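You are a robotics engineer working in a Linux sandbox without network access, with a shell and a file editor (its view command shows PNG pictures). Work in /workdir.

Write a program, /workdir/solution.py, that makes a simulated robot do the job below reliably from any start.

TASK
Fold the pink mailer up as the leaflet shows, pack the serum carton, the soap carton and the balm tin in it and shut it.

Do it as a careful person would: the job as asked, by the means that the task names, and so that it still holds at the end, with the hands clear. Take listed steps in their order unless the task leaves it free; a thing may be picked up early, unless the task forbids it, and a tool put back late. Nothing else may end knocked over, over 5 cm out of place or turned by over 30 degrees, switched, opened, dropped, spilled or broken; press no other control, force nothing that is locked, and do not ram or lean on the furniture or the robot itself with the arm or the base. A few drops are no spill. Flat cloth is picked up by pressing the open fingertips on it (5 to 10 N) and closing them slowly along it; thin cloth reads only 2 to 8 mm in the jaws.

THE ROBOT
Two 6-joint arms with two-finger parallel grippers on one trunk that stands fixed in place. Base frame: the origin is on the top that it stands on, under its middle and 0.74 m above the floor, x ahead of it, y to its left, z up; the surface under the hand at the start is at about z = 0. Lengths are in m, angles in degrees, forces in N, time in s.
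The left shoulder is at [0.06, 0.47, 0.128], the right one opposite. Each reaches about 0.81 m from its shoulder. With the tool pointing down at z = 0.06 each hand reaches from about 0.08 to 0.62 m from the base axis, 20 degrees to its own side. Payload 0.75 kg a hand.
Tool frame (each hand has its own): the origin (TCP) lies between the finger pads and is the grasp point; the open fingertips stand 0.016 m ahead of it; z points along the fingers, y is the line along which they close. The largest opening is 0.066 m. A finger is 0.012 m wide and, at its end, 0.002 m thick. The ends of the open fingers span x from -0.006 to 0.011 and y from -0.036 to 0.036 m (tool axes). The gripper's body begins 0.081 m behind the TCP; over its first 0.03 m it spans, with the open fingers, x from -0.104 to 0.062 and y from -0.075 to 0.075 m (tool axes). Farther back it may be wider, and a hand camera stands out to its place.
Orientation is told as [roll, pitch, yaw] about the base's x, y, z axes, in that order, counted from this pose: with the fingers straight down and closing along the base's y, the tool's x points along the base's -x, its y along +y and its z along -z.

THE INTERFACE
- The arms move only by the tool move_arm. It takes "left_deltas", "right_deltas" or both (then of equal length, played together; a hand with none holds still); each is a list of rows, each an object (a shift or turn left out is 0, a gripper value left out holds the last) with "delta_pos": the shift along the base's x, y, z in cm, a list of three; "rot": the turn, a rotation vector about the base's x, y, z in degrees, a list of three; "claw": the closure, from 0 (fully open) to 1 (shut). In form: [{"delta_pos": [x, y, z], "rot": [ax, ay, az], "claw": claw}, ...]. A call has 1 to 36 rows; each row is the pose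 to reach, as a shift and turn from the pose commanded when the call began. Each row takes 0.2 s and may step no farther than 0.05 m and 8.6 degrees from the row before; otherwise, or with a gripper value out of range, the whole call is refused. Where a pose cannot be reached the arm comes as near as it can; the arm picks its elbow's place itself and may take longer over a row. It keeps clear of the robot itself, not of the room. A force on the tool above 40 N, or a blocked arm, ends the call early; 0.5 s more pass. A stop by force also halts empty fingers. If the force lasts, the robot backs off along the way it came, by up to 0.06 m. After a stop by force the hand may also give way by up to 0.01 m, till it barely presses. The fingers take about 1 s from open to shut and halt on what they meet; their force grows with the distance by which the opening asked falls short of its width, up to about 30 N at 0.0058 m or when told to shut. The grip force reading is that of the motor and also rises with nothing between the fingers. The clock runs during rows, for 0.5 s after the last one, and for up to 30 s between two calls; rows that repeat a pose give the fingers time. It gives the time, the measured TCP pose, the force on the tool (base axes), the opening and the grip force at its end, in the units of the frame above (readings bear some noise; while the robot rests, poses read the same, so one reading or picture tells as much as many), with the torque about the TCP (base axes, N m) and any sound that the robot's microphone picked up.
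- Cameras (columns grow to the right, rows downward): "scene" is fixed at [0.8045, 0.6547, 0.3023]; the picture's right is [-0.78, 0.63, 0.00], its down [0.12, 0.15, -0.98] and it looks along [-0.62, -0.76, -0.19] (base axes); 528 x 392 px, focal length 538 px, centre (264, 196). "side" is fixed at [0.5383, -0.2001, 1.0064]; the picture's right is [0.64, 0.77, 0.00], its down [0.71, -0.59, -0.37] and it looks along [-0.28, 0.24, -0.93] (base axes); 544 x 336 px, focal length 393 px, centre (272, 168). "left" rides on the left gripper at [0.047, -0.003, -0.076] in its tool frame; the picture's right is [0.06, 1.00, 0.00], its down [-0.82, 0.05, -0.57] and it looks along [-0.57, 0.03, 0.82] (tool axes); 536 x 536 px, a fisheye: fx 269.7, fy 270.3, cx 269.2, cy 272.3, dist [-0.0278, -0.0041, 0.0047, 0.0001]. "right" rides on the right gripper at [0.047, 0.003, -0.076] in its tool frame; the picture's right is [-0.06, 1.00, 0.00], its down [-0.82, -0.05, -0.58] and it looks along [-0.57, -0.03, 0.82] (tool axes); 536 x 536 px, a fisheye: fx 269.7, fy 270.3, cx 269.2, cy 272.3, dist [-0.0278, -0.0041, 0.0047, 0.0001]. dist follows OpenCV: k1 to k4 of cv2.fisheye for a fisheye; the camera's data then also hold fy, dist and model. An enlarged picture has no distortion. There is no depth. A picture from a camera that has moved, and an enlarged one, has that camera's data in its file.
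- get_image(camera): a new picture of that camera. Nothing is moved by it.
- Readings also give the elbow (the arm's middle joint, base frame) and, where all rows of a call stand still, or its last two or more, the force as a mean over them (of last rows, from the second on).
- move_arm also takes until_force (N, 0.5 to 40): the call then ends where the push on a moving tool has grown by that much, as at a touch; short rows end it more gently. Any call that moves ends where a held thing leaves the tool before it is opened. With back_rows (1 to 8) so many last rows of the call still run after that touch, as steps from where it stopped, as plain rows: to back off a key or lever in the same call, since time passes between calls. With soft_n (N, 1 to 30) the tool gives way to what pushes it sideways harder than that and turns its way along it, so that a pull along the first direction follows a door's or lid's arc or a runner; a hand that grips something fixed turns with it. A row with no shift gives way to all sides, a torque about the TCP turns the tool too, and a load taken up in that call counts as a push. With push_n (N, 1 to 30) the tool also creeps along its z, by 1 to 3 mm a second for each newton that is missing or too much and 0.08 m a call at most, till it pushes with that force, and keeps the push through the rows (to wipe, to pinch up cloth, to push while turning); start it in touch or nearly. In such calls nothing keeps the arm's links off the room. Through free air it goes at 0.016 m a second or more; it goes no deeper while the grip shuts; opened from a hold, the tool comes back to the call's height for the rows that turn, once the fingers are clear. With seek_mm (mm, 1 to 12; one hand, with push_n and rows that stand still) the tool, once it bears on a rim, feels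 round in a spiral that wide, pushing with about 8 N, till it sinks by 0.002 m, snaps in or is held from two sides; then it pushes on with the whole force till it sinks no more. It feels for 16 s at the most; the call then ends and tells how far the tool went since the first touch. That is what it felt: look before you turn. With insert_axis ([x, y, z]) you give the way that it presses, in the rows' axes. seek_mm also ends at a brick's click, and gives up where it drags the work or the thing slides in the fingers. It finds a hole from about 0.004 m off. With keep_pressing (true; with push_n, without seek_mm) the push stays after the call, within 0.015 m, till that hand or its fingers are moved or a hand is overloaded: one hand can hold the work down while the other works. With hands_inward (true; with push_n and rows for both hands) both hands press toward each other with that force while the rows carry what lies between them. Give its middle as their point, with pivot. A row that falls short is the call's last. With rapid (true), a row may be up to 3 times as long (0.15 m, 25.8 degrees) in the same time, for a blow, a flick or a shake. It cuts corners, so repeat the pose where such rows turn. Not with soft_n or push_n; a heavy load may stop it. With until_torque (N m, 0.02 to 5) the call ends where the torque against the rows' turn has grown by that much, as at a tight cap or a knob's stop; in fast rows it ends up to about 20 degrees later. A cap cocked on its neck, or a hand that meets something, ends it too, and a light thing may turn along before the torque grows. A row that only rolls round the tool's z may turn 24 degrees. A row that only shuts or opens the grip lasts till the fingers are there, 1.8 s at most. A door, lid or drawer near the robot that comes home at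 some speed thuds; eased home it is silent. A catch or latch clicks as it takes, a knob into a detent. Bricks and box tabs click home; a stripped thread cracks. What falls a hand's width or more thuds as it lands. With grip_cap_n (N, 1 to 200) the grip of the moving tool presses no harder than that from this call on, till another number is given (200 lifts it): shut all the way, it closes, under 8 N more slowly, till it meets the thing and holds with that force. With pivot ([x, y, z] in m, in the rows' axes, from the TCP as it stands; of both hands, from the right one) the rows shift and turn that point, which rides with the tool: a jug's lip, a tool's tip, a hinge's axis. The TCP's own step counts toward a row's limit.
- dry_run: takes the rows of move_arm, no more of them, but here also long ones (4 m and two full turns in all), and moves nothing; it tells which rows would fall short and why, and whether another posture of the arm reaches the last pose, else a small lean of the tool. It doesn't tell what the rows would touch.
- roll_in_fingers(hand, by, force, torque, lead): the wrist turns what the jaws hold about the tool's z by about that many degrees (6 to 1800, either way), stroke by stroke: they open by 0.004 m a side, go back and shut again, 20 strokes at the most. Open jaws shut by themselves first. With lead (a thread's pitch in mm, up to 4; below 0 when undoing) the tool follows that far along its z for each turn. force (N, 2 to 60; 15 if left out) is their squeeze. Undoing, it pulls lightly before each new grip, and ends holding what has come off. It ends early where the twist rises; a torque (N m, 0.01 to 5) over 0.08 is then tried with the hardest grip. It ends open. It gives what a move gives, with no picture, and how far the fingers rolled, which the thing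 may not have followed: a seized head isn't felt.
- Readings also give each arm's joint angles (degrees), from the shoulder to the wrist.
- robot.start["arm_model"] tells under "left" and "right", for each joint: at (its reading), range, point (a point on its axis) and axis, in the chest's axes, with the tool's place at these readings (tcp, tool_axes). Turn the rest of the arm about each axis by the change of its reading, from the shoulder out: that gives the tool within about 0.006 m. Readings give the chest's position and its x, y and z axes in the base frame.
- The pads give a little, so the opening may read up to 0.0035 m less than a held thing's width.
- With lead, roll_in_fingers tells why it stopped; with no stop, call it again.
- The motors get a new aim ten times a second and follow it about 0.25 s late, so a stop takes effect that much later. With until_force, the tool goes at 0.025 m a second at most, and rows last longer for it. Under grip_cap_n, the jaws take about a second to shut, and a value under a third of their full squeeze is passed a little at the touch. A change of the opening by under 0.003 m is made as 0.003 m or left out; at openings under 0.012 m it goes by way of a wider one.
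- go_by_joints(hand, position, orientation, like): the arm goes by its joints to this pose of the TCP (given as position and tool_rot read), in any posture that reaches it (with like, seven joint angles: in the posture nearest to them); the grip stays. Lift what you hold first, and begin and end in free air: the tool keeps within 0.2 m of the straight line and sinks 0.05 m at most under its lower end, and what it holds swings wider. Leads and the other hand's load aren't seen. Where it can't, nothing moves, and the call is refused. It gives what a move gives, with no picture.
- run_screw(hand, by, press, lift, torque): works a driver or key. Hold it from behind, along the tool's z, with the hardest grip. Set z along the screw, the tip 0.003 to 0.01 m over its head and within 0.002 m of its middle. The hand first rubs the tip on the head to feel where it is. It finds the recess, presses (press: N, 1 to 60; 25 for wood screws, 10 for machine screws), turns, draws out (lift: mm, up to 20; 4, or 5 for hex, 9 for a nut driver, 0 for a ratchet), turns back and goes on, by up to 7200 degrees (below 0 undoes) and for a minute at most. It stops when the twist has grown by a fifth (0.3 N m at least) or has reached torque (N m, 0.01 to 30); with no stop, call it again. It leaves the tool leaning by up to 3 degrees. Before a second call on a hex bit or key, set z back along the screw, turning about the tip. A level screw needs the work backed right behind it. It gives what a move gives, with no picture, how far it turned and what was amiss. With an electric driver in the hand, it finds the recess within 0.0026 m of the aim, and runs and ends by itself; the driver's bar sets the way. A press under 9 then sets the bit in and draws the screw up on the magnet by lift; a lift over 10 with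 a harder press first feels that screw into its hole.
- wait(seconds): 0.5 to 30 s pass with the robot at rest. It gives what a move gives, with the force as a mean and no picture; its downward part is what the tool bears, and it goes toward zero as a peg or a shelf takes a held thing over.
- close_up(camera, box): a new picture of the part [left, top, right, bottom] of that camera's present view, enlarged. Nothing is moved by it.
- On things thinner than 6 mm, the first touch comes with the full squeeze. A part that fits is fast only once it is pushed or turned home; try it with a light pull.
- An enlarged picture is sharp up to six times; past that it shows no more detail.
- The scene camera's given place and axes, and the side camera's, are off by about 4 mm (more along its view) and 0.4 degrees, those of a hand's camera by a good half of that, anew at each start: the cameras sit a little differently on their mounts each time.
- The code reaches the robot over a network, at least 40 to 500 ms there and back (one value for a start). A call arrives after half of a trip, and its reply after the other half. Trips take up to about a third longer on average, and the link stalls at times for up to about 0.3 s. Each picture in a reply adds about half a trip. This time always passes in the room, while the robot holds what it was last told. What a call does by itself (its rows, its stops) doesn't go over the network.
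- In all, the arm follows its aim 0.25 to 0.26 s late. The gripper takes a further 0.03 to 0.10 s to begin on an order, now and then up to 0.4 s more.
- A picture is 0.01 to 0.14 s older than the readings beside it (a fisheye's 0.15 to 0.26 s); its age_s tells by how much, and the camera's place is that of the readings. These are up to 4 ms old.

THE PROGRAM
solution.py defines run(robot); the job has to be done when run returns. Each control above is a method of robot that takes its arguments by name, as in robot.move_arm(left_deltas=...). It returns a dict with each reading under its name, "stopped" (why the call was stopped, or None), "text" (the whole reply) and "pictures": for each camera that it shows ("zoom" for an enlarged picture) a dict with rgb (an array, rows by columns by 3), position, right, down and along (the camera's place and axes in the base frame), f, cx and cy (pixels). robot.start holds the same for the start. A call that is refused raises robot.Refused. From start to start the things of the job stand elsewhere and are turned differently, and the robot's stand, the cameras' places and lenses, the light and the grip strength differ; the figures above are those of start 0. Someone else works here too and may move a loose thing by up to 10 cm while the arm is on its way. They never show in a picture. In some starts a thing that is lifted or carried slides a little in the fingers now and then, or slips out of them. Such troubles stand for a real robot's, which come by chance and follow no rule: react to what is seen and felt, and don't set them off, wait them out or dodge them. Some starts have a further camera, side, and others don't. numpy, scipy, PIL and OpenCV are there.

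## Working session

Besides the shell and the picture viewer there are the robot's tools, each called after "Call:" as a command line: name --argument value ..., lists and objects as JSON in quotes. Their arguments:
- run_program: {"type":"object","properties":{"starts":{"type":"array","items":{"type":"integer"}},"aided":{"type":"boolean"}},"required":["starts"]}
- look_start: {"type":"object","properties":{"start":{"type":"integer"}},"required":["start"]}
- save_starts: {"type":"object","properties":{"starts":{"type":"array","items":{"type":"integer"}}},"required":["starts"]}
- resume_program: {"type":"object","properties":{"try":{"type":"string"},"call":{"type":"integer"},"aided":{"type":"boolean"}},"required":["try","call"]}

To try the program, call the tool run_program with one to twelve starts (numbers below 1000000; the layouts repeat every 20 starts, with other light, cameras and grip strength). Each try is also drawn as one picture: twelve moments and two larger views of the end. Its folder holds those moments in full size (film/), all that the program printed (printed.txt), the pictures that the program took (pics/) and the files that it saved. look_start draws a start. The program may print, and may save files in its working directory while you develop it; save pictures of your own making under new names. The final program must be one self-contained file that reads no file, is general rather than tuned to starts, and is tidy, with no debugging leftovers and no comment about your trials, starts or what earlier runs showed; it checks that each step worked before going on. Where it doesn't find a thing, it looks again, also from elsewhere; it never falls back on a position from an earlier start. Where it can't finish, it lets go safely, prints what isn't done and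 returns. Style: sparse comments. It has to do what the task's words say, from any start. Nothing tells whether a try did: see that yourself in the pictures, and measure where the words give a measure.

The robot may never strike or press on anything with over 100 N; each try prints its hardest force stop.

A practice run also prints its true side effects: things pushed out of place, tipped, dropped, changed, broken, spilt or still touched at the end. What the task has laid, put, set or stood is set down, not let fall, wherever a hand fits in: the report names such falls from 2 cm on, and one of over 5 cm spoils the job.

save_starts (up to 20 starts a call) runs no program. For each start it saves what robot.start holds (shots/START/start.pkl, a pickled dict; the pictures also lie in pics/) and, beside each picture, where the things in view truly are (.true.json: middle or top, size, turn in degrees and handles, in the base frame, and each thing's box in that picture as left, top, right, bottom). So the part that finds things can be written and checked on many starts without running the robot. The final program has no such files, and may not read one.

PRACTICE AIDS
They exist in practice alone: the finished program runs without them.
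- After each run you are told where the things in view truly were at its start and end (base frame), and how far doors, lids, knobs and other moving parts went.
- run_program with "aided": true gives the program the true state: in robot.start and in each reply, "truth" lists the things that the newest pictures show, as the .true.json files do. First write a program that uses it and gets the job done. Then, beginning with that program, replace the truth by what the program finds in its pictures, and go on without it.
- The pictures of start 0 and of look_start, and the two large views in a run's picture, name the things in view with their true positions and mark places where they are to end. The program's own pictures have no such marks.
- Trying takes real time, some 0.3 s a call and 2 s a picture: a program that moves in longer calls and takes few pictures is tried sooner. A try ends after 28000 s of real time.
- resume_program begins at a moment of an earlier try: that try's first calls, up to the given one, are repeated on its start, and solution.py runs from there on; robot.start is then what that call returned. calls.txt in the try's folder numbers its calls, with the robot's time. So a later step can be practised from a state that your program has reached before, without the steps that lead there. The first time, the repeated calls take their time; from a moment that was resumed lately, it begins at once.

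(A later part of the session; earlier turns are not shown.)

View /workdir/v/a.png

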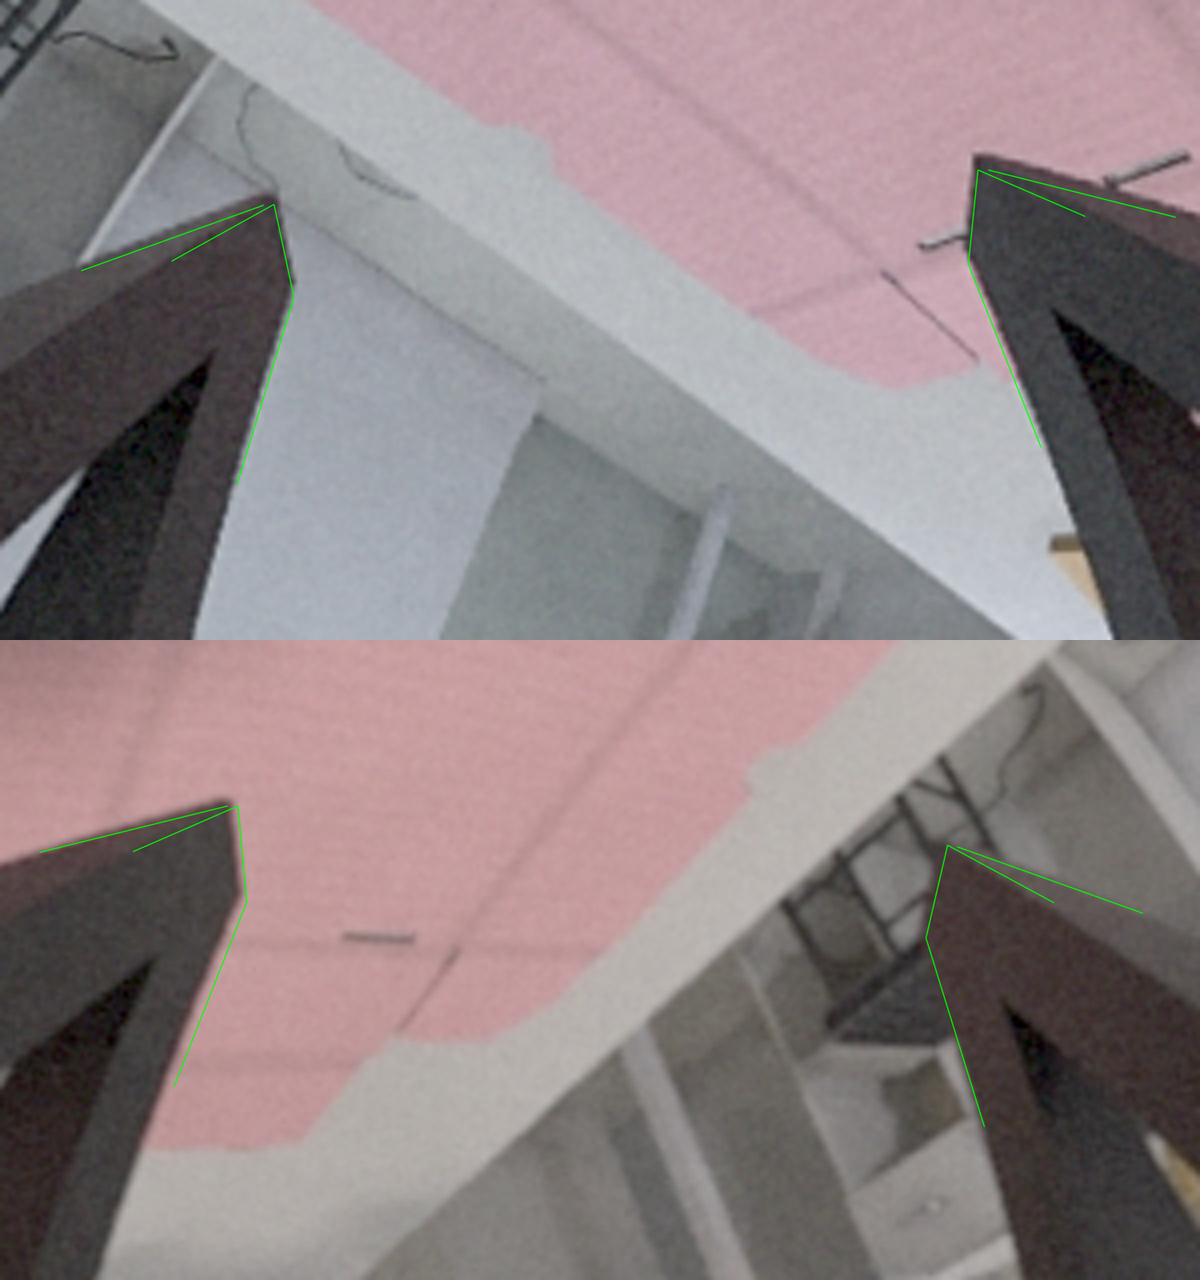

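```bash
cd /workdir/dev; ls -la; cat LIB; cat mk; cat base.py kin.py rig.py
```

```text
total 92
drwxr-xr-x 2 agent agent 4096 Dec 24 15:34 .
drwxr-xr-x 9 agent agent 4096 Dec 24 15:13 ..
-rw-r--r-- 1 agent agent   58 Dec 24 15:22 LIB
-rw-r--r-- 1 agent agent  935 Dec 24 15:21 an2.py
-rw-r--r-- 1 agent agent 1166 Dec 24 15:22 base.py
-rw-r--r-- 1 agent agent 3108 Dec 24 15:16 cal1.py
-rw-r--r-- 1 agent agent 1451 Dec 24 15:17 cal2.py
-rw-r--r-- 1 agent agent  255 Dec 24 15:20 cal2g.py
-rw-r--r-- 1 agent agent 2018 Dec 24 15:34 calib.py
-rw-r--r-- 1 agent agent 2350 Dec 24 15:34 devx.py
-rw-r--r-- 1 agent agent 1035 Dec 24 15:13 e1.py
-rw-r--r-- 1 agent agent 1641 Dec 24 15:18 e2.py
-rw-r--r-- 1 agent agent 1338 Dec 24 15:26 e3.py
-rw-r--r-- 1 agent agent 1050 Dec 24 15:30 e4.py
-rw-r--r-- 1 agent agent 1476 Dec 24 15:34 e5.py
-rw-r--r-- 1 agent agent 2066 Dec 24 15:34 kin.py
-rw-r--r-- 1 agent agent 2503 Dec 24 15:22 model.py
-rw-r--r-- 1 agent agent 7741 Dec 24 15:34 rig.py
-rw-r--r-- 1 agent agent  899 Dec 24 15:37 t.py
-rw-r--r-- 1 agent agent 1136 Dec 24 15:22 tools.py
-rw-r--r-- 1 agent agent 7081 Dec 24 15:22 vision.py
base.py kin.py rig.py model.py vision.py calib.py devx.py
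import pickle, time
import cv2
import numpy as np
from scipy import ndimage as ndi
from scipy.optimize import least_squares
from scipy.spatial.transform import Rotation

HANDS = ('left', 'right')
SIDE = {'left': 1, 'right': -1}
DOWN = np.diag([-1., 1., -1.])
UP = np.array([0., 0., 1.])


def vec(*a): return np.array(a, float)
def unit(v): return v / np.linalg.norm(v)
def sin(a): return np.sin(np.radians(a))
def cos(a): return np.cos(np.radians(a))
def atan(y, x): return np.degrees(np.arctan2(y, x))
def wrap(a): return (a + 180) % 360 - 180
def rv(v): return cv2.Rodrigues(np.radians(np.array(v, float)))[0]
def vr(R): return np.degrees(Rotation.from_matrix(R).as_rotvec())
def Rx(a): return np.array([[1, 0, 0], [0, cos(a), -sin(a)], [0, sin(a), cos(a)]])
def Ry(a): return np.array([[cos(a), 0, sin(a)], [0, 1, 0], [-sin(a), 0, cos(a)]])
def Rz(a): return np.array([[cos(a), -sin(a), 0], [sin(a), cos(a), 0], [0, 0, 1]])
def rpy(a): return Rz(a[2]) @ Ry(a[1]) @ Rx(a[0]) @ DOWN


def ori(heading, lean, spin=0):
    """Fingers leaning from straight down toward heading; with no spin they close level."""
    return Rz(heading) @ Ry(-lean) @ Rz(spin) @ DOWN


# ---------------------------------------------------------------- arms (lengths in mm)

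ELBOW = vec(59.55, 0, 300)
FORE, HAND = 300., 199.8
TIP = vec(3.5, 0, 16)   # between the fingertips, in the tool's frame


def shoulder(h): return vec(60, 470 * SIDE[h], 128)


def chain(h, q):
    m, p = -SIDE[h], shoulder(h)
    R = Rz(m * q[0])
    axes = [m * UP, R[:, 1], R[:, 1]]
    R = R @ Ry(q[1])
    elbow = p + R @ ELBOW
    R = R @ Ry(q[2])
    wrist = elbow + R[:, 2] * FORE
    axes.append(m * R[:, 2])
    R = R @ Rz(m * q[3])
    axes.append(R[:, 1])
    R = R @ Ry(q[4]) @ Rz(m * q[5])
    axes.append(m * R[:, 2])
    return wrist + R[:, 2] * HAND, R, np.array([p, p, elbow, elbow, wrist, wrist]), np.array(axes)


def fk(h, q): return chain(h, q)[:2]


def ik(h, p, R):
    m, upper, bend = -SIDE[h], np.linalg.norm(ELBOW), atan(ELBOW[0], ELBOW[2])
    w = p - R[:, 2] * HAND - shoulder(h)
    a, r = atan(w[1], w[0]), np.hypot(w[0], w[1])
    e = np.degrees(np.arccos(np.clip((w @ w - upper ** 2 - FORE ** 2) / (2 * upper * FORE), -1, 1)))
    s = atan(r, w[2]) - atan(FORE * sin(e), upper + FORE * cos(e))
    W = (Rz(a) @ Ry(s + e)).T @ R
    return vec(m * a, s - bend, e + bend, m * atan(W[1, 2], W[0, 2]),
               atan(np.hypot(W[0, 2], W[1, 2]), W[2, 2]), m * atan(W[2, 1], -W[2, 0]))


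def margin(h, p, R):
    """Degrees left before the pose runs into a joint limit, a stretched arm or a straight wrist."""
    q = ik(h, p, R)
    return min(q[2] - 22, 170 - q[2], 66 - q[1], q[1] + 100, 122 - q[4], q[4] - 12, 168 - abs(q[5]), 150 - abs(q[3]))


def droop(h, q):
    """Each joint's sag under the arm's weight, and half the width of its friction band."""
    _, R, P, A = chain(h, q)
    masses = [((P[1] + P[2]) / 2, .8, 2), ((P[2] + P[4]) / 2, .75, 3), (P[4] + R @ [-20, 0, 100], .8, 6)]
    load = vec(*[sum(np.cross(c - P[j], -.0098 * m * UP) @ A[j] for c, m, n in masses if j < n) for j in range(6)])
    return (load * [0, .155, .195, .55, .4, .5],
            vec(.26, .2, .55, .2, .12, .35) + abs(load) * [0, .07, 0, .2, .4, 0])


class Stuck(Exception):
    pass


class Arm:
    def __init__(self, name):
        self.name = name
        self.offset = np.zeros(6)   # true joint angles less their readings
        self.mount = np.zeros(6)    # the hand camera's shift and turn on its mount
        self.way = np.zeros(6)      # which way each joint last moved, -1 to 1
        self.trim = np.zeros(6)
        self.claw = 0.
        self.sent = self.aim = None


class Rig:
    """Moves both fingertip points to true poses, making up for joint offsets, sag and friction."""

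    def __init__(self, robot):
        self.robot, self.reply = robot, robot.start
        self.arms = {h: Arm(h) for h in HANDS}
        self.log = [('start', {}, robot.start)]
        for h in HANDS:
            self.resync(h)

    def call(self, name, **args):
        reply = getattr(self.robot, name)(**args)
        if 'left_position' in reply:
            self.reply = reply
        self.log.append((name, args, reply))
        return reply

    def read(self, h):
        return 1000 * vec(*self.reply[h + '_position']), rpy(self.reply[h + '_tool_rot'])

    def joints(self, h): return ik(h, *self.read(h))
    def width(self, h): return 1000 * self.reply[h + '_grip_width']
    def force(self, h): return vec(*self.reply[h + '_wrist_force'])

    def pose(self, h):
        p, R = fk(h, self.joints(h) + self.arms[h].offset)
        return p + R @ TIP, R

    def wanted(self, h, p, R): return ik(h, p - R @ TIP, R) - self.arms[h].offset

    def resync(self, h):
        arm = self.arms[h]
        arm.sent, arm.aim, arm.trim = self.read(h), self.pose(h), np.zeros(6)

    def jump(self, h, p, R):
        """Goes through free air by the joints, which also makes the commanded pose known."""
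        arm = self.arms[h]
        at, turn = fk(h, self.wanted(h, p, R))
        angles = Rotation.from_matrix(turn @ DOWN).as_euler('xyz', degrees=True)
        self.call('go_by_joints', hand=h, position=(at / 1000).tolist(), orientation=angles.tolist())
        arm.sent, arm.aim, arm.trim = (at, turn), (p, R), np.zeros(6)

    @staticmethod
    def divided(paths, now, step, turn):
        poses = {h: [] for h in paths}
        for i in range(max(map(len, paths.values()))):
            to = {h: (*path[min(i, len(path) - 1)], now[h][2])[:3] for h, path in paths.items()}
            spin = {h: vr(to[h][1] @ now[h][1].T) for h in paths}
            n = max(max(np.linalg.norm(to[h][0] - now[h][0]) / step, np.linalg.norm(spin[h]) / turn) for h in paths)
            n = max(1, int(np.ceil(n - 1e-6)))
            for h in paths:
                poses[h] += [(now[h][0] + (to[h][0] - now[h][0]) * k / n, rv(spin[h] * k / n) @ now[h][1], to[h][2])
                             for k in range(1, n + 1)]
            now = to
        return poses

    def send(self, rows, **options):
        rows = self.divided(rows, {h: (*self.arms[h].sent, 0) for h in rows}, 48, 8.4)
        for i in range(0, len(next(iter(rows.values()))), 36):
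            deltas = {}
            for h, poses in rows.items():
                p0, R0 = self.arms[h].sent
                deltas[h + '_deltas'] = [{'delta_pos': ((p - p0) / 10).tolist(), 'rot': vr(R @ R0.T).tolist(),
                                          'claw': float(claw)} for p, R, claw in poses[i:i + 36]]
                self.arms[h].sent = poses[i:i + 36][-1][:2]
            reply = self.call('move_arm', **deltas, **options)
            if reply['stopped'] or 'measured one' in reply['text']:
                print('STOP', reply['t'], reply['stopped'], reply['text'][:200] if not reply['stopped'] else '')
                for h in rows:
                    self.resync(h)
                return False
        return True

    def go(self, step=25., turn=6., hold=0, options={}, **paths):
        """Each path lists (point, axes) or (point, axes, claw); the hands pass their points together."""
        poses = self.divided(paths, {h: (*self.arms[h].aim, self.arms[h].claw) for h in paths}, step, turn)
        rows = {}
        for h in paths:
            arm, last, rows[h] = self.arms[h], self.joints(h), []
            for p, R, claw in poses[h]:
                q = self.wanted(h, p, R)
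                if margin(h, p - R @ TIP, R) < -3:
                    raise Stuck('the %s hand cannot reach %s %s' % (h, p.round(), q.round()))
                sag, band = droop(h, q)
                arm.way = np.clip(arm.way + (q - last) / .12, -1, 1)
                rows[h].append((*fk(h, q - sag + arm.way * band * .9 + arm.trim), claw))
                last = q
            rows[h] += rows[h][-1:] * hold
            arm.aim, arm.claw = (p, R), claw
        return self.send(rows, **options)

    def travel(self, step=35., hold=0, **paths):
        """Like go, but the hands turn the way round that their joints allow."""
        fine = {h: [] for h in paths}
        now = {h: (*self.arms[h].aim, self.arms[h].claw) for h in paths}
        for i in range(max(map(len, paths.values()))):
            to = {h: (*path[min(i, len(path) - 1)], now[h][2])[:3] for h, path in paths.items()}
            ends = {h: [ik(h, p - R @ TIP, R) for p, R, _ in (now[h], to[h])] for h in paths}
            n = max(max(np.linalg.norm(to[h][0] - now[h][0]) / step, abs(b - a).max() / 7) for h, (a, b) in ends.items())
            for h, (a, b) in ends.items():
                for t in np.linspace(0, 1, int(n) + 2)[1:]:
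                    p, R = now[h][0] + t * (to[h][0] - now[h][0]), to[h][1]
                    if abs(a - b)[[3, 5]].max() > 60 and t < 1:
                        R = fk(h, a + t * (b - a))[1]
                    elif t < 1:
                        R = rv(vr(R @ now[h][1].T) * t) @ now[h][1]
                    fine[h].append((p, R, to[h][2]))
            now = to
        return self.go(step=45, turn=8, hold=hold, **fine)

    def miss(self, h): return self.pose(h)[0] - self.arms[h].aim[0]

    def settle(self, *hands, tolerance=.8, tries=3):
        """Works the last few millimetres off in free air."""
        for _ in range(tries):
            rows = {}
            for h in hands:
                arm = self.arms[h]
                if np.linalg.norm(self.miss(h)) > tolerance:
                    q = self.wanted(h, *arm.aim)
                    error = q - self.joints(h)
                    error[abs(error) < [.04, .04, .05, .15, .1, .5]] = 0
                    sag, band = droop(h, q)
                    onward = error * arm.way > .8 * abs(error)
                    arm.trim = np.clip(arm.trim + error * np.where(onward, 1, .4), -1, 1)
                    arm.way = np.where(error != 0, np.sign(error), arm.way)
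                    rows[h] = [(*fk(h, q - sag + arm.way * band * .9 + arm.trim), arm.claw)]
            if rows:
                self.send(rows)

    def camera(self, picture, name):
        """The picture with its camera's place in mm, corrected for a hand's calibration."""
        view = dict(picture, position=1000 * picture['position'], axes=np.c_[picture['right'], picture['down'], picture['along']])
        view['axes'] = Rotation.from_matrix(view['axes']).as_matrix()
        view['name'] = name
        if name in HANDS:
            p, R = self.read(name)
            view['joints'] = self.joints(name)
            view['seat'] = R.T @ (view['position'] - p), R.T @ view['axes']
            view['position'], view['axes'] = seated(view, self.arms[name].offset, self.arms[name].mount)
        return view

    def look(self, name):
        return self.camera(self.call('get_image', camera=name)['pictures'][name], name)


def seated(view, offset, mount):
    p, R = fk(view['name'], view['joints'] + offset)
    return p + R @ (view['seat'][0] + mount[:3]), R @ rv(mount[3:]) @ view['seat'][1]

cat: mk: No such file or directory
```

```bash
cd /workdir/dev; cat model.py vision.py calib.py devx.py tools.py e5.py
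```

```text
# ---------------------------------------------------------------- the mailer
# Its frame: the middle of its floor, u toward the front wall, v to the left of that, z up.

CARD = 3.


def both_sides(points): return vec(*points, *[(u, -v) for u, v in points[::-1]])


def blank():
    """Panels by name: (parent, hinge point, hinge axis, outline on the flat blank)."""
    ear = vec((62.3, 94.5), (62.3, 146.3), (66.3, 150.3), (102.4, 150.3), (115.6, 125.8), (118.2, 94.5))
    wing = vec((-122.8, 87.8), (-123.6, 94.6), (-126.4, 102.6), (-133.2, 112.6), (-142, 120.6), (-154, 128.6),
               (-171.6, 138.8), (-209.6, 138.8), (-227.2, 87.8))
    inner = both_sides([(165.5, 56.4), (225.2, 53.6), (225.2, 42.4), (228, 40.6), (228, 21.8), (225.2, 20)])[:, ::-1]
    panels = {
        'floor': (None, None, None, both_sides([(59, 98), (-59, 98)])),
        'front': ('floor', (59, 0), (0, -1), both_sides([(109.6, 2), (114.5, 9), (120.3, 10.7), (120.3, 95), (59, 95)])),
        'back': ('floor', (-59, 0), (0, 1), both_sides([(-59, 95), (-119.7, 95)])),
        'lid': ('back', (-119.7, 0), (0, 1), both_sides([(-119.7, 87.8), (-234, 87.8)])),
        'tuck': ('lid', (-234, 0), (0, 1),
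                 both_sides([(-234, 82.4), (-269, 82.4), (-277, 81), (-283.3, 76.5), (-287.7, 70), (-289.2, 62)]))}
    for s in (1, -1):
        panels['front ear', s] = 'front', (0, 94.5 * s), (s, 0), ear * [1, s]
        panels['back ear', s] = 'back', (0, 94.5 * s), (s, 0), ear * [-1, s]
        panels['outer', s] = 'floor', (0, 98 * s), (s, 0), both_sides([(98 * s, 60.4), (159.5 * s, 60.4)])[:, ::-1]
        panels['top', s] = ('outer', s), (0, 159.5 * s), (s, 0), both_sides([(159.5 * s, 56.6), (165.5 * s, 56.4)])[:, ::-1]
        panels['inner', s] = ('top', s), (0, 165.5 * s), (s, 0), inner * [1, s]
        panels['wing', s] = 'lid', (0, 87.8 * s), (s, 0), wing * [1, s]
    return panels


PANELS = blank()
SLOTS = [vec((18.4, 89.7), (43.6, 89.7), (43.6, 94.5), (18.4, 94.5)) * [a, b] for a in (1, -1) for b in (1, -1)]


def placed(place):
    """The mailer's frame from (x, y, heading)."""
    return vec(place[0], place[1], 0), Rz(place[2])


def frames(angles, floor=(np.zeros(3), np.eye(3))):
    out = {'floor': floor}
    for name, (parent, point, axis, _) in PANELS.items():
        if parent:
            (p, R), hinge, turn = out[parent], vec(*point, CARD / 2), rv(vec(*axis, 0) * angles.get(name, 0.))
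            out[name] = p + R @ (hinge - turn @ hinge), R @ turn
    return out


# ---------------------------------------------------------------- seeing

def project(view, points):
    x, y, z = np.moveaxis((points - view['position']) @ view['axes'], -1, 0)
    if view.get('model') == 'fisheye':
        r = np.hypot(x, y) + 1e-9
        t = np.arctan2(r, z)
        s = t * np.polyval([*view['dist'][::-1], 1], t * t) / r
    else:
        s = 1 / np.maximum(z, 1.)
    return np.stack([view['cx'] + view['f'] * x * s, view['cy'] + view.get('fy', view['f']) * y * s], -1)


def rays(view, pixels):
    x, y = (pixels[..., 0] - view['cx']) / view['f'], (pixels[..., 1] - view['cy']) / view.get('fy', view['f'])
    z = np.ones_like(x)
    if view.get('model') == 'fisheye':
        t = r = np.hypot(x, y) + 1e-9
        for _ in range(5):
            t = r / np.polyval([*view['dist'][::-1], 1], t * t)
        x, y, z = x / r * np.sin(t), y / r * np.sin(t), np.cos(t)
    d = np.stack([x, y, z], -1) @ view['axes'].T
    return d / np.linalg.norm(d, axis=-1, keepdims=True)


def sample(image, pixels, outside=np.nan):
    return ndi.map_coordinates(image, [pixels[..., 1] - .5, pixels[..., 0] - .5], order=1, cval=outside)


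def shifted(view, change):
    return dict(view, position=view['position'] + change[:3], axes=rv(change[3:6]) @ view['axes'])


def develop(view):
    """Adds maps of pinkness (0 on grey, 1 on the mailer) and of brightness (1 on the table)."""
    if 'pink' not in view:
        rgb = cv2.GaussianBlur(view['rgb'].astype(np.float32), (0, 0), .7) + 6
        red, blue, light = np.log(rgb[..., 0] / rgb[..., 1]), np.log(rgb[..., 2] / rgb[..., 1]), rgb.mean(2)
        lit = light > .6 * np.percentile(light, 85)
        grey = lit & (red < np.percentile(red[lit], 5) + .2)
        red, blue = red - np.median(red[grey]), blue - np.median(blue[grey])
        view['pink'] = np.clip((red + 2 * np.minimum(blue, 0)) / .4, 0, 1.3)
        view['light'] = light / np.percentile(light[lit], 60)
    return view


def flat_blank(scale):
    mask = np.zeros((int(640 * scale),) * 2, np.float32)
    for *_, outline in PANELS.values():
        cv2.fillPoly(mask, [np.round(((outline[:, ::-1] + 320) * scale - .5) * 16).astype(np.int32)], 1, shift=4)
    return mask


def rim_points():
    mask, points, normals = flat_blank(2), [], []
    def solid(p): return mask[int((p[0] + 320) * 2), int((p[1] + 320) * 2)] > 0
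    for *_, outline in PANELS.values():
        for a, b in zip(outline, np.roll(outline, -1, 0)):
            along = unit(b - a)
            for s in np.arange(3, np.linalg.norm(b - a) - 2, 5):
                for n in (along[::-1] * [1, -1], along[::-1] * [-1, 1]):
                    p = a + s * along
                    if solid(p - 1.5 * n) and not solid(p + 1.5 * n) and not solid(p + 7 * n):
                        points.append((*p, CARD))
                        normals.append((*n, 0))
    return vec(*points), vec(*normals)


RIM, RIM_NORMALS = rim_points()


def spot_blank(views):
    """Slides the blank's shape over the table as the views show it; gives its place and how much of it is seen."""
    cell = 5
    x, y = np.meshgrid(np.arange(-250, 800, cell), np.arange(-700, 700, cell), indexing='ij')
    table = np.stack([x + cell / 2, y + cell / 2, 0 * x + CARD], -1)
    votes = np.zeros(x.shape, np.float32)
    for view in map(develop, views):
        at = project(view, table)
        pink, light = sample(view['pink'], at, 0), sample(view['light'], at, 0)
        votes += np.where(light < .35, 0, np.where(pink > .5, 1, np.where(light > .6, -1, 0))) * (x > -30)
    shape, best = flat_blank(1 / cell), (-np.inf, None)
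    shape -= .5 * (cv2.dilate(shape, np.ones((9, 9))) - shape)
    for heading in range(-180, 180, 3):
        turned = cv2.warpAffine(shape, cv2.getRotationMatrix2D((63.5, 63.5), heading, 1), shape.shape)
        score = cv2.matchTemplate(votes, turned, cv2.TM_CCORR)
        i, j = np.unravel_index(score.argmax(), score.shape)
        if score[i, j] > best[0]:
            best = score[i, j], vec(x[i, j] + 320, y[i, j] + 320, heading)
    return best[1], best[0] / shape.clip(0).sum()


def fit_view(view, place, reach=(26, 18, 12, 7, 4, 3)):
    """Finds where the camera stands relative to the flat blank, from the blank's rim."""
    develop(view)
    p, R = placed(place)
    points, outward = p + RIM @ R.T, RIM_NORMALS @ R.T
    change, rows = np.zeros(6), np.arange(len(points))
    for wide in reach:
        now = shifted(view, change)
        at = project(now, points)
        normal = (project(now, points + np.cross(outward, UP)) - at)[:, ::-1] * [1, -1]
        normal *= np.sign(((project(now, points + outward) - at) * normal).sum(1, keepdims=True))
        normal /= np.linalg.norm(normal, axis=1, keepdims=True) + 1e-9
        steps = np.arange(-wide - 3, wide + 3.01, .5)
        line = at[:, None] + normal[:, None] * steps[:, None]
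        pink, light = sample(view['pink'], line), sample(view['light'], line, 0)
        drop = np.nan_to_num((pink * light.clip(0, .5) * 2)[:, :-4] - (pink * light.clip(0, .5) * 2)[:, 4:])
        k = drop[:, 4:-4].argmax(1) + 4
        a, b, c = drop[rows, k - 1], drop[rows, k], drop[rows, k + 1]
        good = (b > .22) & (light[rows, k + 8] > .55 * light[rows, k - 4]) & (light[rows, k - 4] > .3)
        if good.sum() < 30:
            return None
        target = at + normal * (steps[k + 2] + np.clip(.25 * (a - c) / np.minimum(a - 2 * b + c, -1e-6), -.5, .5))[:, None]
        fit = least_squares(lambda x: np.r_[((project(shifted(view, x), points[good]) - target[good]) * normal[good]).sum(1),
                                            x[:3] / 60, x[3:] / 10], change, loss='cauchy', f_scale=wide / 6)
        change = fit.x
    close = abs(fit.fun[:-6]) < .8
    if close.sum() < 45 or close.mean() < .6:
        return None
    found = shifted(view, change)
    spread = np.linalg.inv(fit.jac.T @ fit.jac) * .7 ** 2 + np.diag([.4] * 3 + [.08] * 3) ** 2
    return dict(view=view, position=R.T @ (found['position'] - p), axes=R.T @ found['axes'],
                weight=np.linalg.inv(np.linalg.cholesky(spread)), count=close.sum())


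def solve_offsets(sights, place):
    """The mailer's place, and each arm's joint offsets and camera seat, that best explain the sights."""
    prior = np.tile([2, 1.5, 2, 4, 3, 2] + [2] * 3 + [.25] * 3, 2)

    def errors(x):
        (p, R), out = placed(x[:3]), [x[3:] / prior]
        for sight in sights:
            view = sight['view']
            if view['name'] in HANDS:
                own = x[3:].reshape(2, 12)[HANDS.index(view['name'])]
                at, axes = seated(view, own[:6], own[6:])
                out.append(sight['weight'] @ np.r_[p + R @ sight['position'] - at, vr(R @ sight['axes'] @ axes.T)])
            else:
                out.append(np.r_[(p + R @ sight['position'] - view['position']) / 5, vr(R @ sight['axes'] @ view['axes'].T) / .4])
        return np.concatenate(out)
    fit = least_squares(errors, np.r_[place, np.zeros(24)], loss='soft_l1', f_scale=2)
    return fit.x[:3], fit.x[3:].reshape(2, 12), np.sqrt(np.mean(fit.fun ** 2))


PARK = {h: (vec(300, 400 * SIDE[h], 200), ori(-60 * SIDE[h], 0)) for h in HANDS}


def survey_poses(h, place):
    """Tool poses that show the blank from many sides."""
    p, R = placed(place)
    home, poses = atan(*(p - shoulder(h))[1::-1]), []
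    for heading, lean, spin, away, u, v in ((0, 10, 0, 200, -30, 0), (50, 35, -40, 170, -20, 20), (0, 35, 80, 150, -30, -30),
                                            (-50, 35, 40, 170, 0, 0), (0, 30, -80, 130, 0, 60), (0, 0, -130, 150, 0, 20),
                                            (0, 45, 0, 130, -20, 50), (0, 0, 60, 120, -10, 40)):
        turn = ori(home + heading * SIDE[h], lean, spin * SIDE[h])
        at = p + R @ [u, v * SIDE[h], 0] - turn @ [-.12 * away, 0, away]
        at[0] = max(at[0], 215)
        while margin(h, at - turn @ TIP, turn) < 8 and np.linalg.norm((at - shoulder(h))[:2]) > 350:
            at[:2] += 10 * unit((shoulder(h) - at)[:2])
        if margin(h, at - turn @ TIP, turn) > 0:
            poses.append((at, turn))
    return poses


def calibrate(rig):
    for h in HANDS:
        rig.jump(h, *PARK[h])
    scene = rig.look('scene')
    place, seen = spot_blank([scene])
    print('spot', place, seen)
    sights = []
    for h in ('right', 'left'):
        for pose in survey_poses(h, place):
            rig.travel(hold=3, **{h: [pose]})
            view = rig.look(h)
            known = any(s['view']['name'] == h for s in sights)
            sight = fit_view(view, place if known else spot_blank([view])[0])
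            print(h, sight and sight['count'], rig.miss(h).round(1), end='; ')
            if sight:
                sights.append(sight)
                place, own, rms = solve_offsets(sights, place)
                for name, values in zip(HANDS, own):
                    rig.arms[name].offset, rig.arms[name].mount = values[:6], values[6:]
                    rig.arms[name].aim = rig.pose(name)
        rig.travel(**{h: [PARK[h]]})
    print('\nplace', place.round(1), own.round(1), rms)
    return place


np.set_printoptions(suppress=True,linewidth=200,precision=1)
SHORT={'front wall':'front','back wall':'back','lid':'lid'}
for _w,_s in (('left',-1),('right',1)):
    for _a,_b in (('front ear','front ear'),('back ear','back ear'),('outer wall','outer'),('wall top','top'),('inner wall','inner'),('lid wing','wing')): SHORT[_w+' '+_a]=(_b,_s)
def truth(r): return {t['name'].replace('pink mailer ',''):t for t in r.get('truth',[])}
def tangles(r): return {SHORT.get(k,'tuck' if 'tuck' in k or 'flap' in k else k):t['now'] for k,t in truth(r).items() if 'now' in t}
def sname(k): return k if isinstance(k,str) else ''.join(w[:2] for w in k[0].split())+'+-'[k[1]<0]
def tplace(T):
    c=np.array(T['pink mailer']['centre'])[:2]*1000; a=wrap(2*(T['pink mailer']['yaw']-90))/2
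    loc={'front wall':(59,0),'back wall':(-59,0),'left outer wall':(0,-98),'right outer wall':(0,98)}
    A=np.array([(0,0)]+[loc[k] for k in loc if k in T]); B=np.array([c]+[np.array(T[k]['pivot'][:2])*1000 for k in loc if k in T])
    return least_squares(lambda x:np.r_[(A@Rz(x[2])[:2,:2].T+x[:2]-B).ravel(),(x[2]-a)*1.0],[*c,a]).x
def tell(rig,tag=''):
    r=rig.log[-1][2]; T=truth(r); m=T.get('pink mailer')
    print(len(rig.log)-1,tag,(tplace(T).round(1),m['centre'][2],m['tilt']) if m else '',' '.join('%s=%d'%(sname(k),v) for k,v in sorted(tangles(r).items(),key=lambda kv:sname(kv[0])) if abs(v)>0.9))
def save(rig,**extra):
    pickle.dump(rig.log,open('log.pkl','wb'))
    pickle.dump(dict(arms={h:vars(a) for h,a in rig.arms.items()},calls=len(rig.log)-1,**extra),open('state.pkl','wb'))
def restore(rig,state):
    for h,a in state['arms'].items(): vars(rig.arms[h]).update(a)
    return state
def zoom(rig,cam,X,half):
    v=rig.camera(rig.log[0][2]['pictures'][cam],cam); u=project(v,X); H,Wd=v['rgb'].shape[:2]
    r=half*v['f']/((X-v['position'])@v['axes'][:,2]); r=max(r,H/12); a=r*Wd/H
    u=np.clip(u,[a,r],[Wd-a,H-r])
    z=rig.call('close_up',camera=cam,box=[float(u[0]-a),float(u[1]-r),float(u[0]+a),float(u[1]+r)])
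    return rig.camera(z['pictures']['zoom'],cam)
def begin(robot,fresh=False):
    rig=Rig(robot); restore(rig,STATE)
    if fresh:
        for h in HANDS: rig.arms[h].claw=0; rig.jump(h,*PARK[h])
    return rig
def lowest(rig,h):
    p,R=rig.pose(h); w=rig.width(h)/2
    return min((p+R@[a,b,0])[2] for a in (-5,5) for b in (-w-1,w+1))
import sys,glob,json,os
from PIL import Image, ImageDraw
_d=os.path.dirname(os.path.abspath(__file__))
for _f in open(_d+'/LIB').read().split(): exec(compile(open(_d+'/'+_f).read(),_f,'exec'))
sys.path.insert(0,_d+'/..')
from sheet import sheet
def rundir(pat): return sorted(glob.glob('/workdir/runs/'+pat))[-1]
def load(pat,f='log.pkl'): return pickle.load(open(rundir(pat)+'/'+f,'rb'))
def dense(P,step=4.):
    out=[]
    for a,b in zip(P,np.roll(P,-1,0)):
        n=max(1,int(np.linalg.norm(b-a)/step)); out+=[a+(b-a)*k/n for k in range(n)]
    return np.array(out)
def overlay(c,place,q={},scale=1,gain=1.0):
    im=cv2.resize(np.clip(c['rgb']*gain,0,255).astype(np.uint8),None,fx=scale,fy=scale,interpolation=cv2.INTER_CUBIC)
    F=frames(q,placed(place))
    for n,P in [(n,v[3]) for n,v in PANELS.items()]+[('floor',s) for s in SLOTS]:
        P=dense(P); X=F[n][0]+np.c_[P,np.full(len(P),CARD/2)]@F[n][1].T
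        uv=project(c,X)*scale-0.5
        if np.abs(uv).max()<5000: cv2.polylines(im,[np.round(uv*16).astype(np.int32)],True,(0,255,0),1,cv2.LINE_AA,4)
    return im
class Fake:
    def __init__(s,start): s.start=start
def run(robot):
    rig=begin(robot,True); place=STATE['place']
    P,M=placed(place); W=lambda *a:P+M@vec(*a); y=place[2]
    try:
        for R in (ori(90,0),ori(90,40),ori(90,50,90),ori(90,50,-90)):
            w=33+1; dz=-min((R@[a,b,0])[2] for a in (-5,5) for b in (-w,w)); X=vec(400,-330,dz)
            rig.travel(right=[(X+[0,0,60],R),(X+[0,0,8],R)]); rig.go(step=2,right=[(X+[0,0,-2],R)],hold=1)
            print('low',round(lowest(rig,'right'),1),rig.miss('right'),rig.force('right')); rig.go(right=[(X+[0,0,60],R)])
        L=ori(-75,35)
        R=ori(90+y,55,90); f=R[:,1]*33*np.sign(-R[2,1])
        rig.travel(left=[(W(0,40,60),L,1)],right=[(W(0,-240,60)-f,R,0)])
        rig.go(step=10,left=[(W(0,40,12),L)],right=[(W(0,-238,8)-f,R)]); rig.settle('left','right')
        rig.go(step=2,left=[(W(0,40,4),L)],right=[(W(0,-234,0.5)-f,R)])
        print(lowest(rig,'left'),lowest(rig,'right'),rig.miss('left'),rig.miss('right'),rig.force('left'),rig.force('right'))
        rig.look('scene');tell(rig)
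        for v in (-230,-227,-225,-223,-221,-218,-210,-200):
            rig.go(step=1.5,right=[(W(0,v,0.5)-f,R)]); tell(rig,v);print('   ',rig.miss('right'),rig.force('right'))
        zoom(rig,'scene',W(0,-220,0),60)
        for z in (3,6,12,25):
            rig.go(step=1.5,right=[(W(0,-200,z)-f,R)]); tell(rig,z);print('   ',rig.miss('right'),rig.force('right'))
        zoom(rig,'scene',W(0,-190,0),100)
    finally: pickle.dump(rig.log,open('log.pkl','wb'))
```

```bash
cd /workdir; cat mk; ls; ls v | head -80; ls runs; ls runs/010_start4 runs/010_start4/pics; cat runs/010_start4/printed.txt
```

```text
#!/bin/bash
# usage: mk main.py [state run dir]
cd /workdir/dev; cat $(cat LIB) > ../solution.py
if [ -n "$2" ]; then python3 -c "
import base64,glob;print('import base64\nSTATE=pickle.loads(base64.b64decode(%r))'%base64.b64encode(open(sorted(glob.glob('/workdir/runs/$2'))[-1]+'/${3:-state.pkl}','rb').read()))" >> ../solution.py; fi
cat $1 >> ../solution.py; python3 -m py_compile ../solution.py; date
__pycache__
dev
mk
ortho.py
pics
runs
sheet.py
shots
solution.py
start0
v
a.png
all_left.png
all_right.png
all_scene.png
all_side.png
b.png
cal.pkl
cal1.png
cal2.png
cal4.png
ortho.png
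002_start0
003_start17
004_start1
004_start2
004_start4
005_start4
006_start4
007_start4
008_start4
009_start4
010_start4
runs/010_start4:
calls.txt
film
film.png
log.pkl
pics
printed.txt
solution.py

runs/010_start4/pics:
000_left.json
000_left.png
000_right.json
000_right.png
000_scene.json
000_scene.png
000_side.json
000_side.png
028_scene.json
028_scene.png
038_zoom.json
038_zoom.png
045_zoom.json
045_zoom.png
low 2.9 [1.  1.3 5. ] [-3.8 -0.5 14.1]
low 3.8 [0.9 0.  6. ] [-4.2 -4.8 14.7]
low 4.4 [-0.8 -0.6  6. ] [-7.2 -4.7 15.9]
low 4.2 [ 0.3 -0.7  5.9] [-4.3 -5.  15.7]
4.148930421863566 3.3399249211908817 [ 0.9 -1.4  3.1] [ 0.4 -2.6  3.1] [0.1 2.3 3.8] [ -4.6 -11.5  18.9]
22  (array([ 277.4, -128.2,    3.2]), 0.002, 0) 
23 -230 (array([ 277.6, -128.4,    3.2]), 0.002, 0) 
    [ 0.7 -6.4  3.2] [ -6.9 -16.4  20.6]
24 -227 (array([ 277.6, -128.6,    3.2]), 0.002, 0) 
    [ 1.9 -8.4  3.2] [ -7.4 -16.9  19.6]
25 -225 (array([ 277.6, -128.6,    3.2]), 0.002, 0) 
    [ 2.4 -9.9  3.1] [ -8.3 -18.3  23.8]
26 -223 (array([ 277.6, -128.6,    3.2]), 0.002, 0) 
    [  3.8 -10.    3.3] [ -5.4 -18.   20.1]
27 -221 (array([ 277.6, -128.6,    3.2]), 0.002, 0) 
    [  5.1 -10.1   3.4] [ -3.4 -16.2  19. ]
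28 -218 (array([ 277.6, -128.6,    3.2]), 0.002, 0) 
    [  6.3 -10.2   3.3] [ -4.3 -17.4  19.5]
29 -210 (array([ 277. , -122. ,    3.6]), 0.002, 0) 
    [ 7.6 -8.2  3.7] [ -1.9 -13.7  13.9]
30 -200 (array([ 277. , -114.8,    4.1]), 0.002, 0) 
    [ 10.1 -10.4   3.7] [  1.1 -13.4  13.4]
32 3 (array([ 277., -113.,    4.]), 0.002, 0) 
    [ 9.4 -8.9  1.4] [ 4.  -9.8  4.7]
33 6 (array([ 275.6, -110.2,    3.1]), 0.002, 0) 
    [ 3.4 -6.2 -1. ] [ 2.7 -7.  -1.9]
34 12 (array([ 275. , -110. ,    2.9]), 0.002, 0) to-=1
    [-3.3  0.3 -1. ] [-0.5 -0.3 -1.1]
35 25 (array([ 275. , -110. ,    2.9]), 0.002, 0) to-=1
    [-0.7  0.4 -0. ] [ 0.6 -0.1 -1.3]
```

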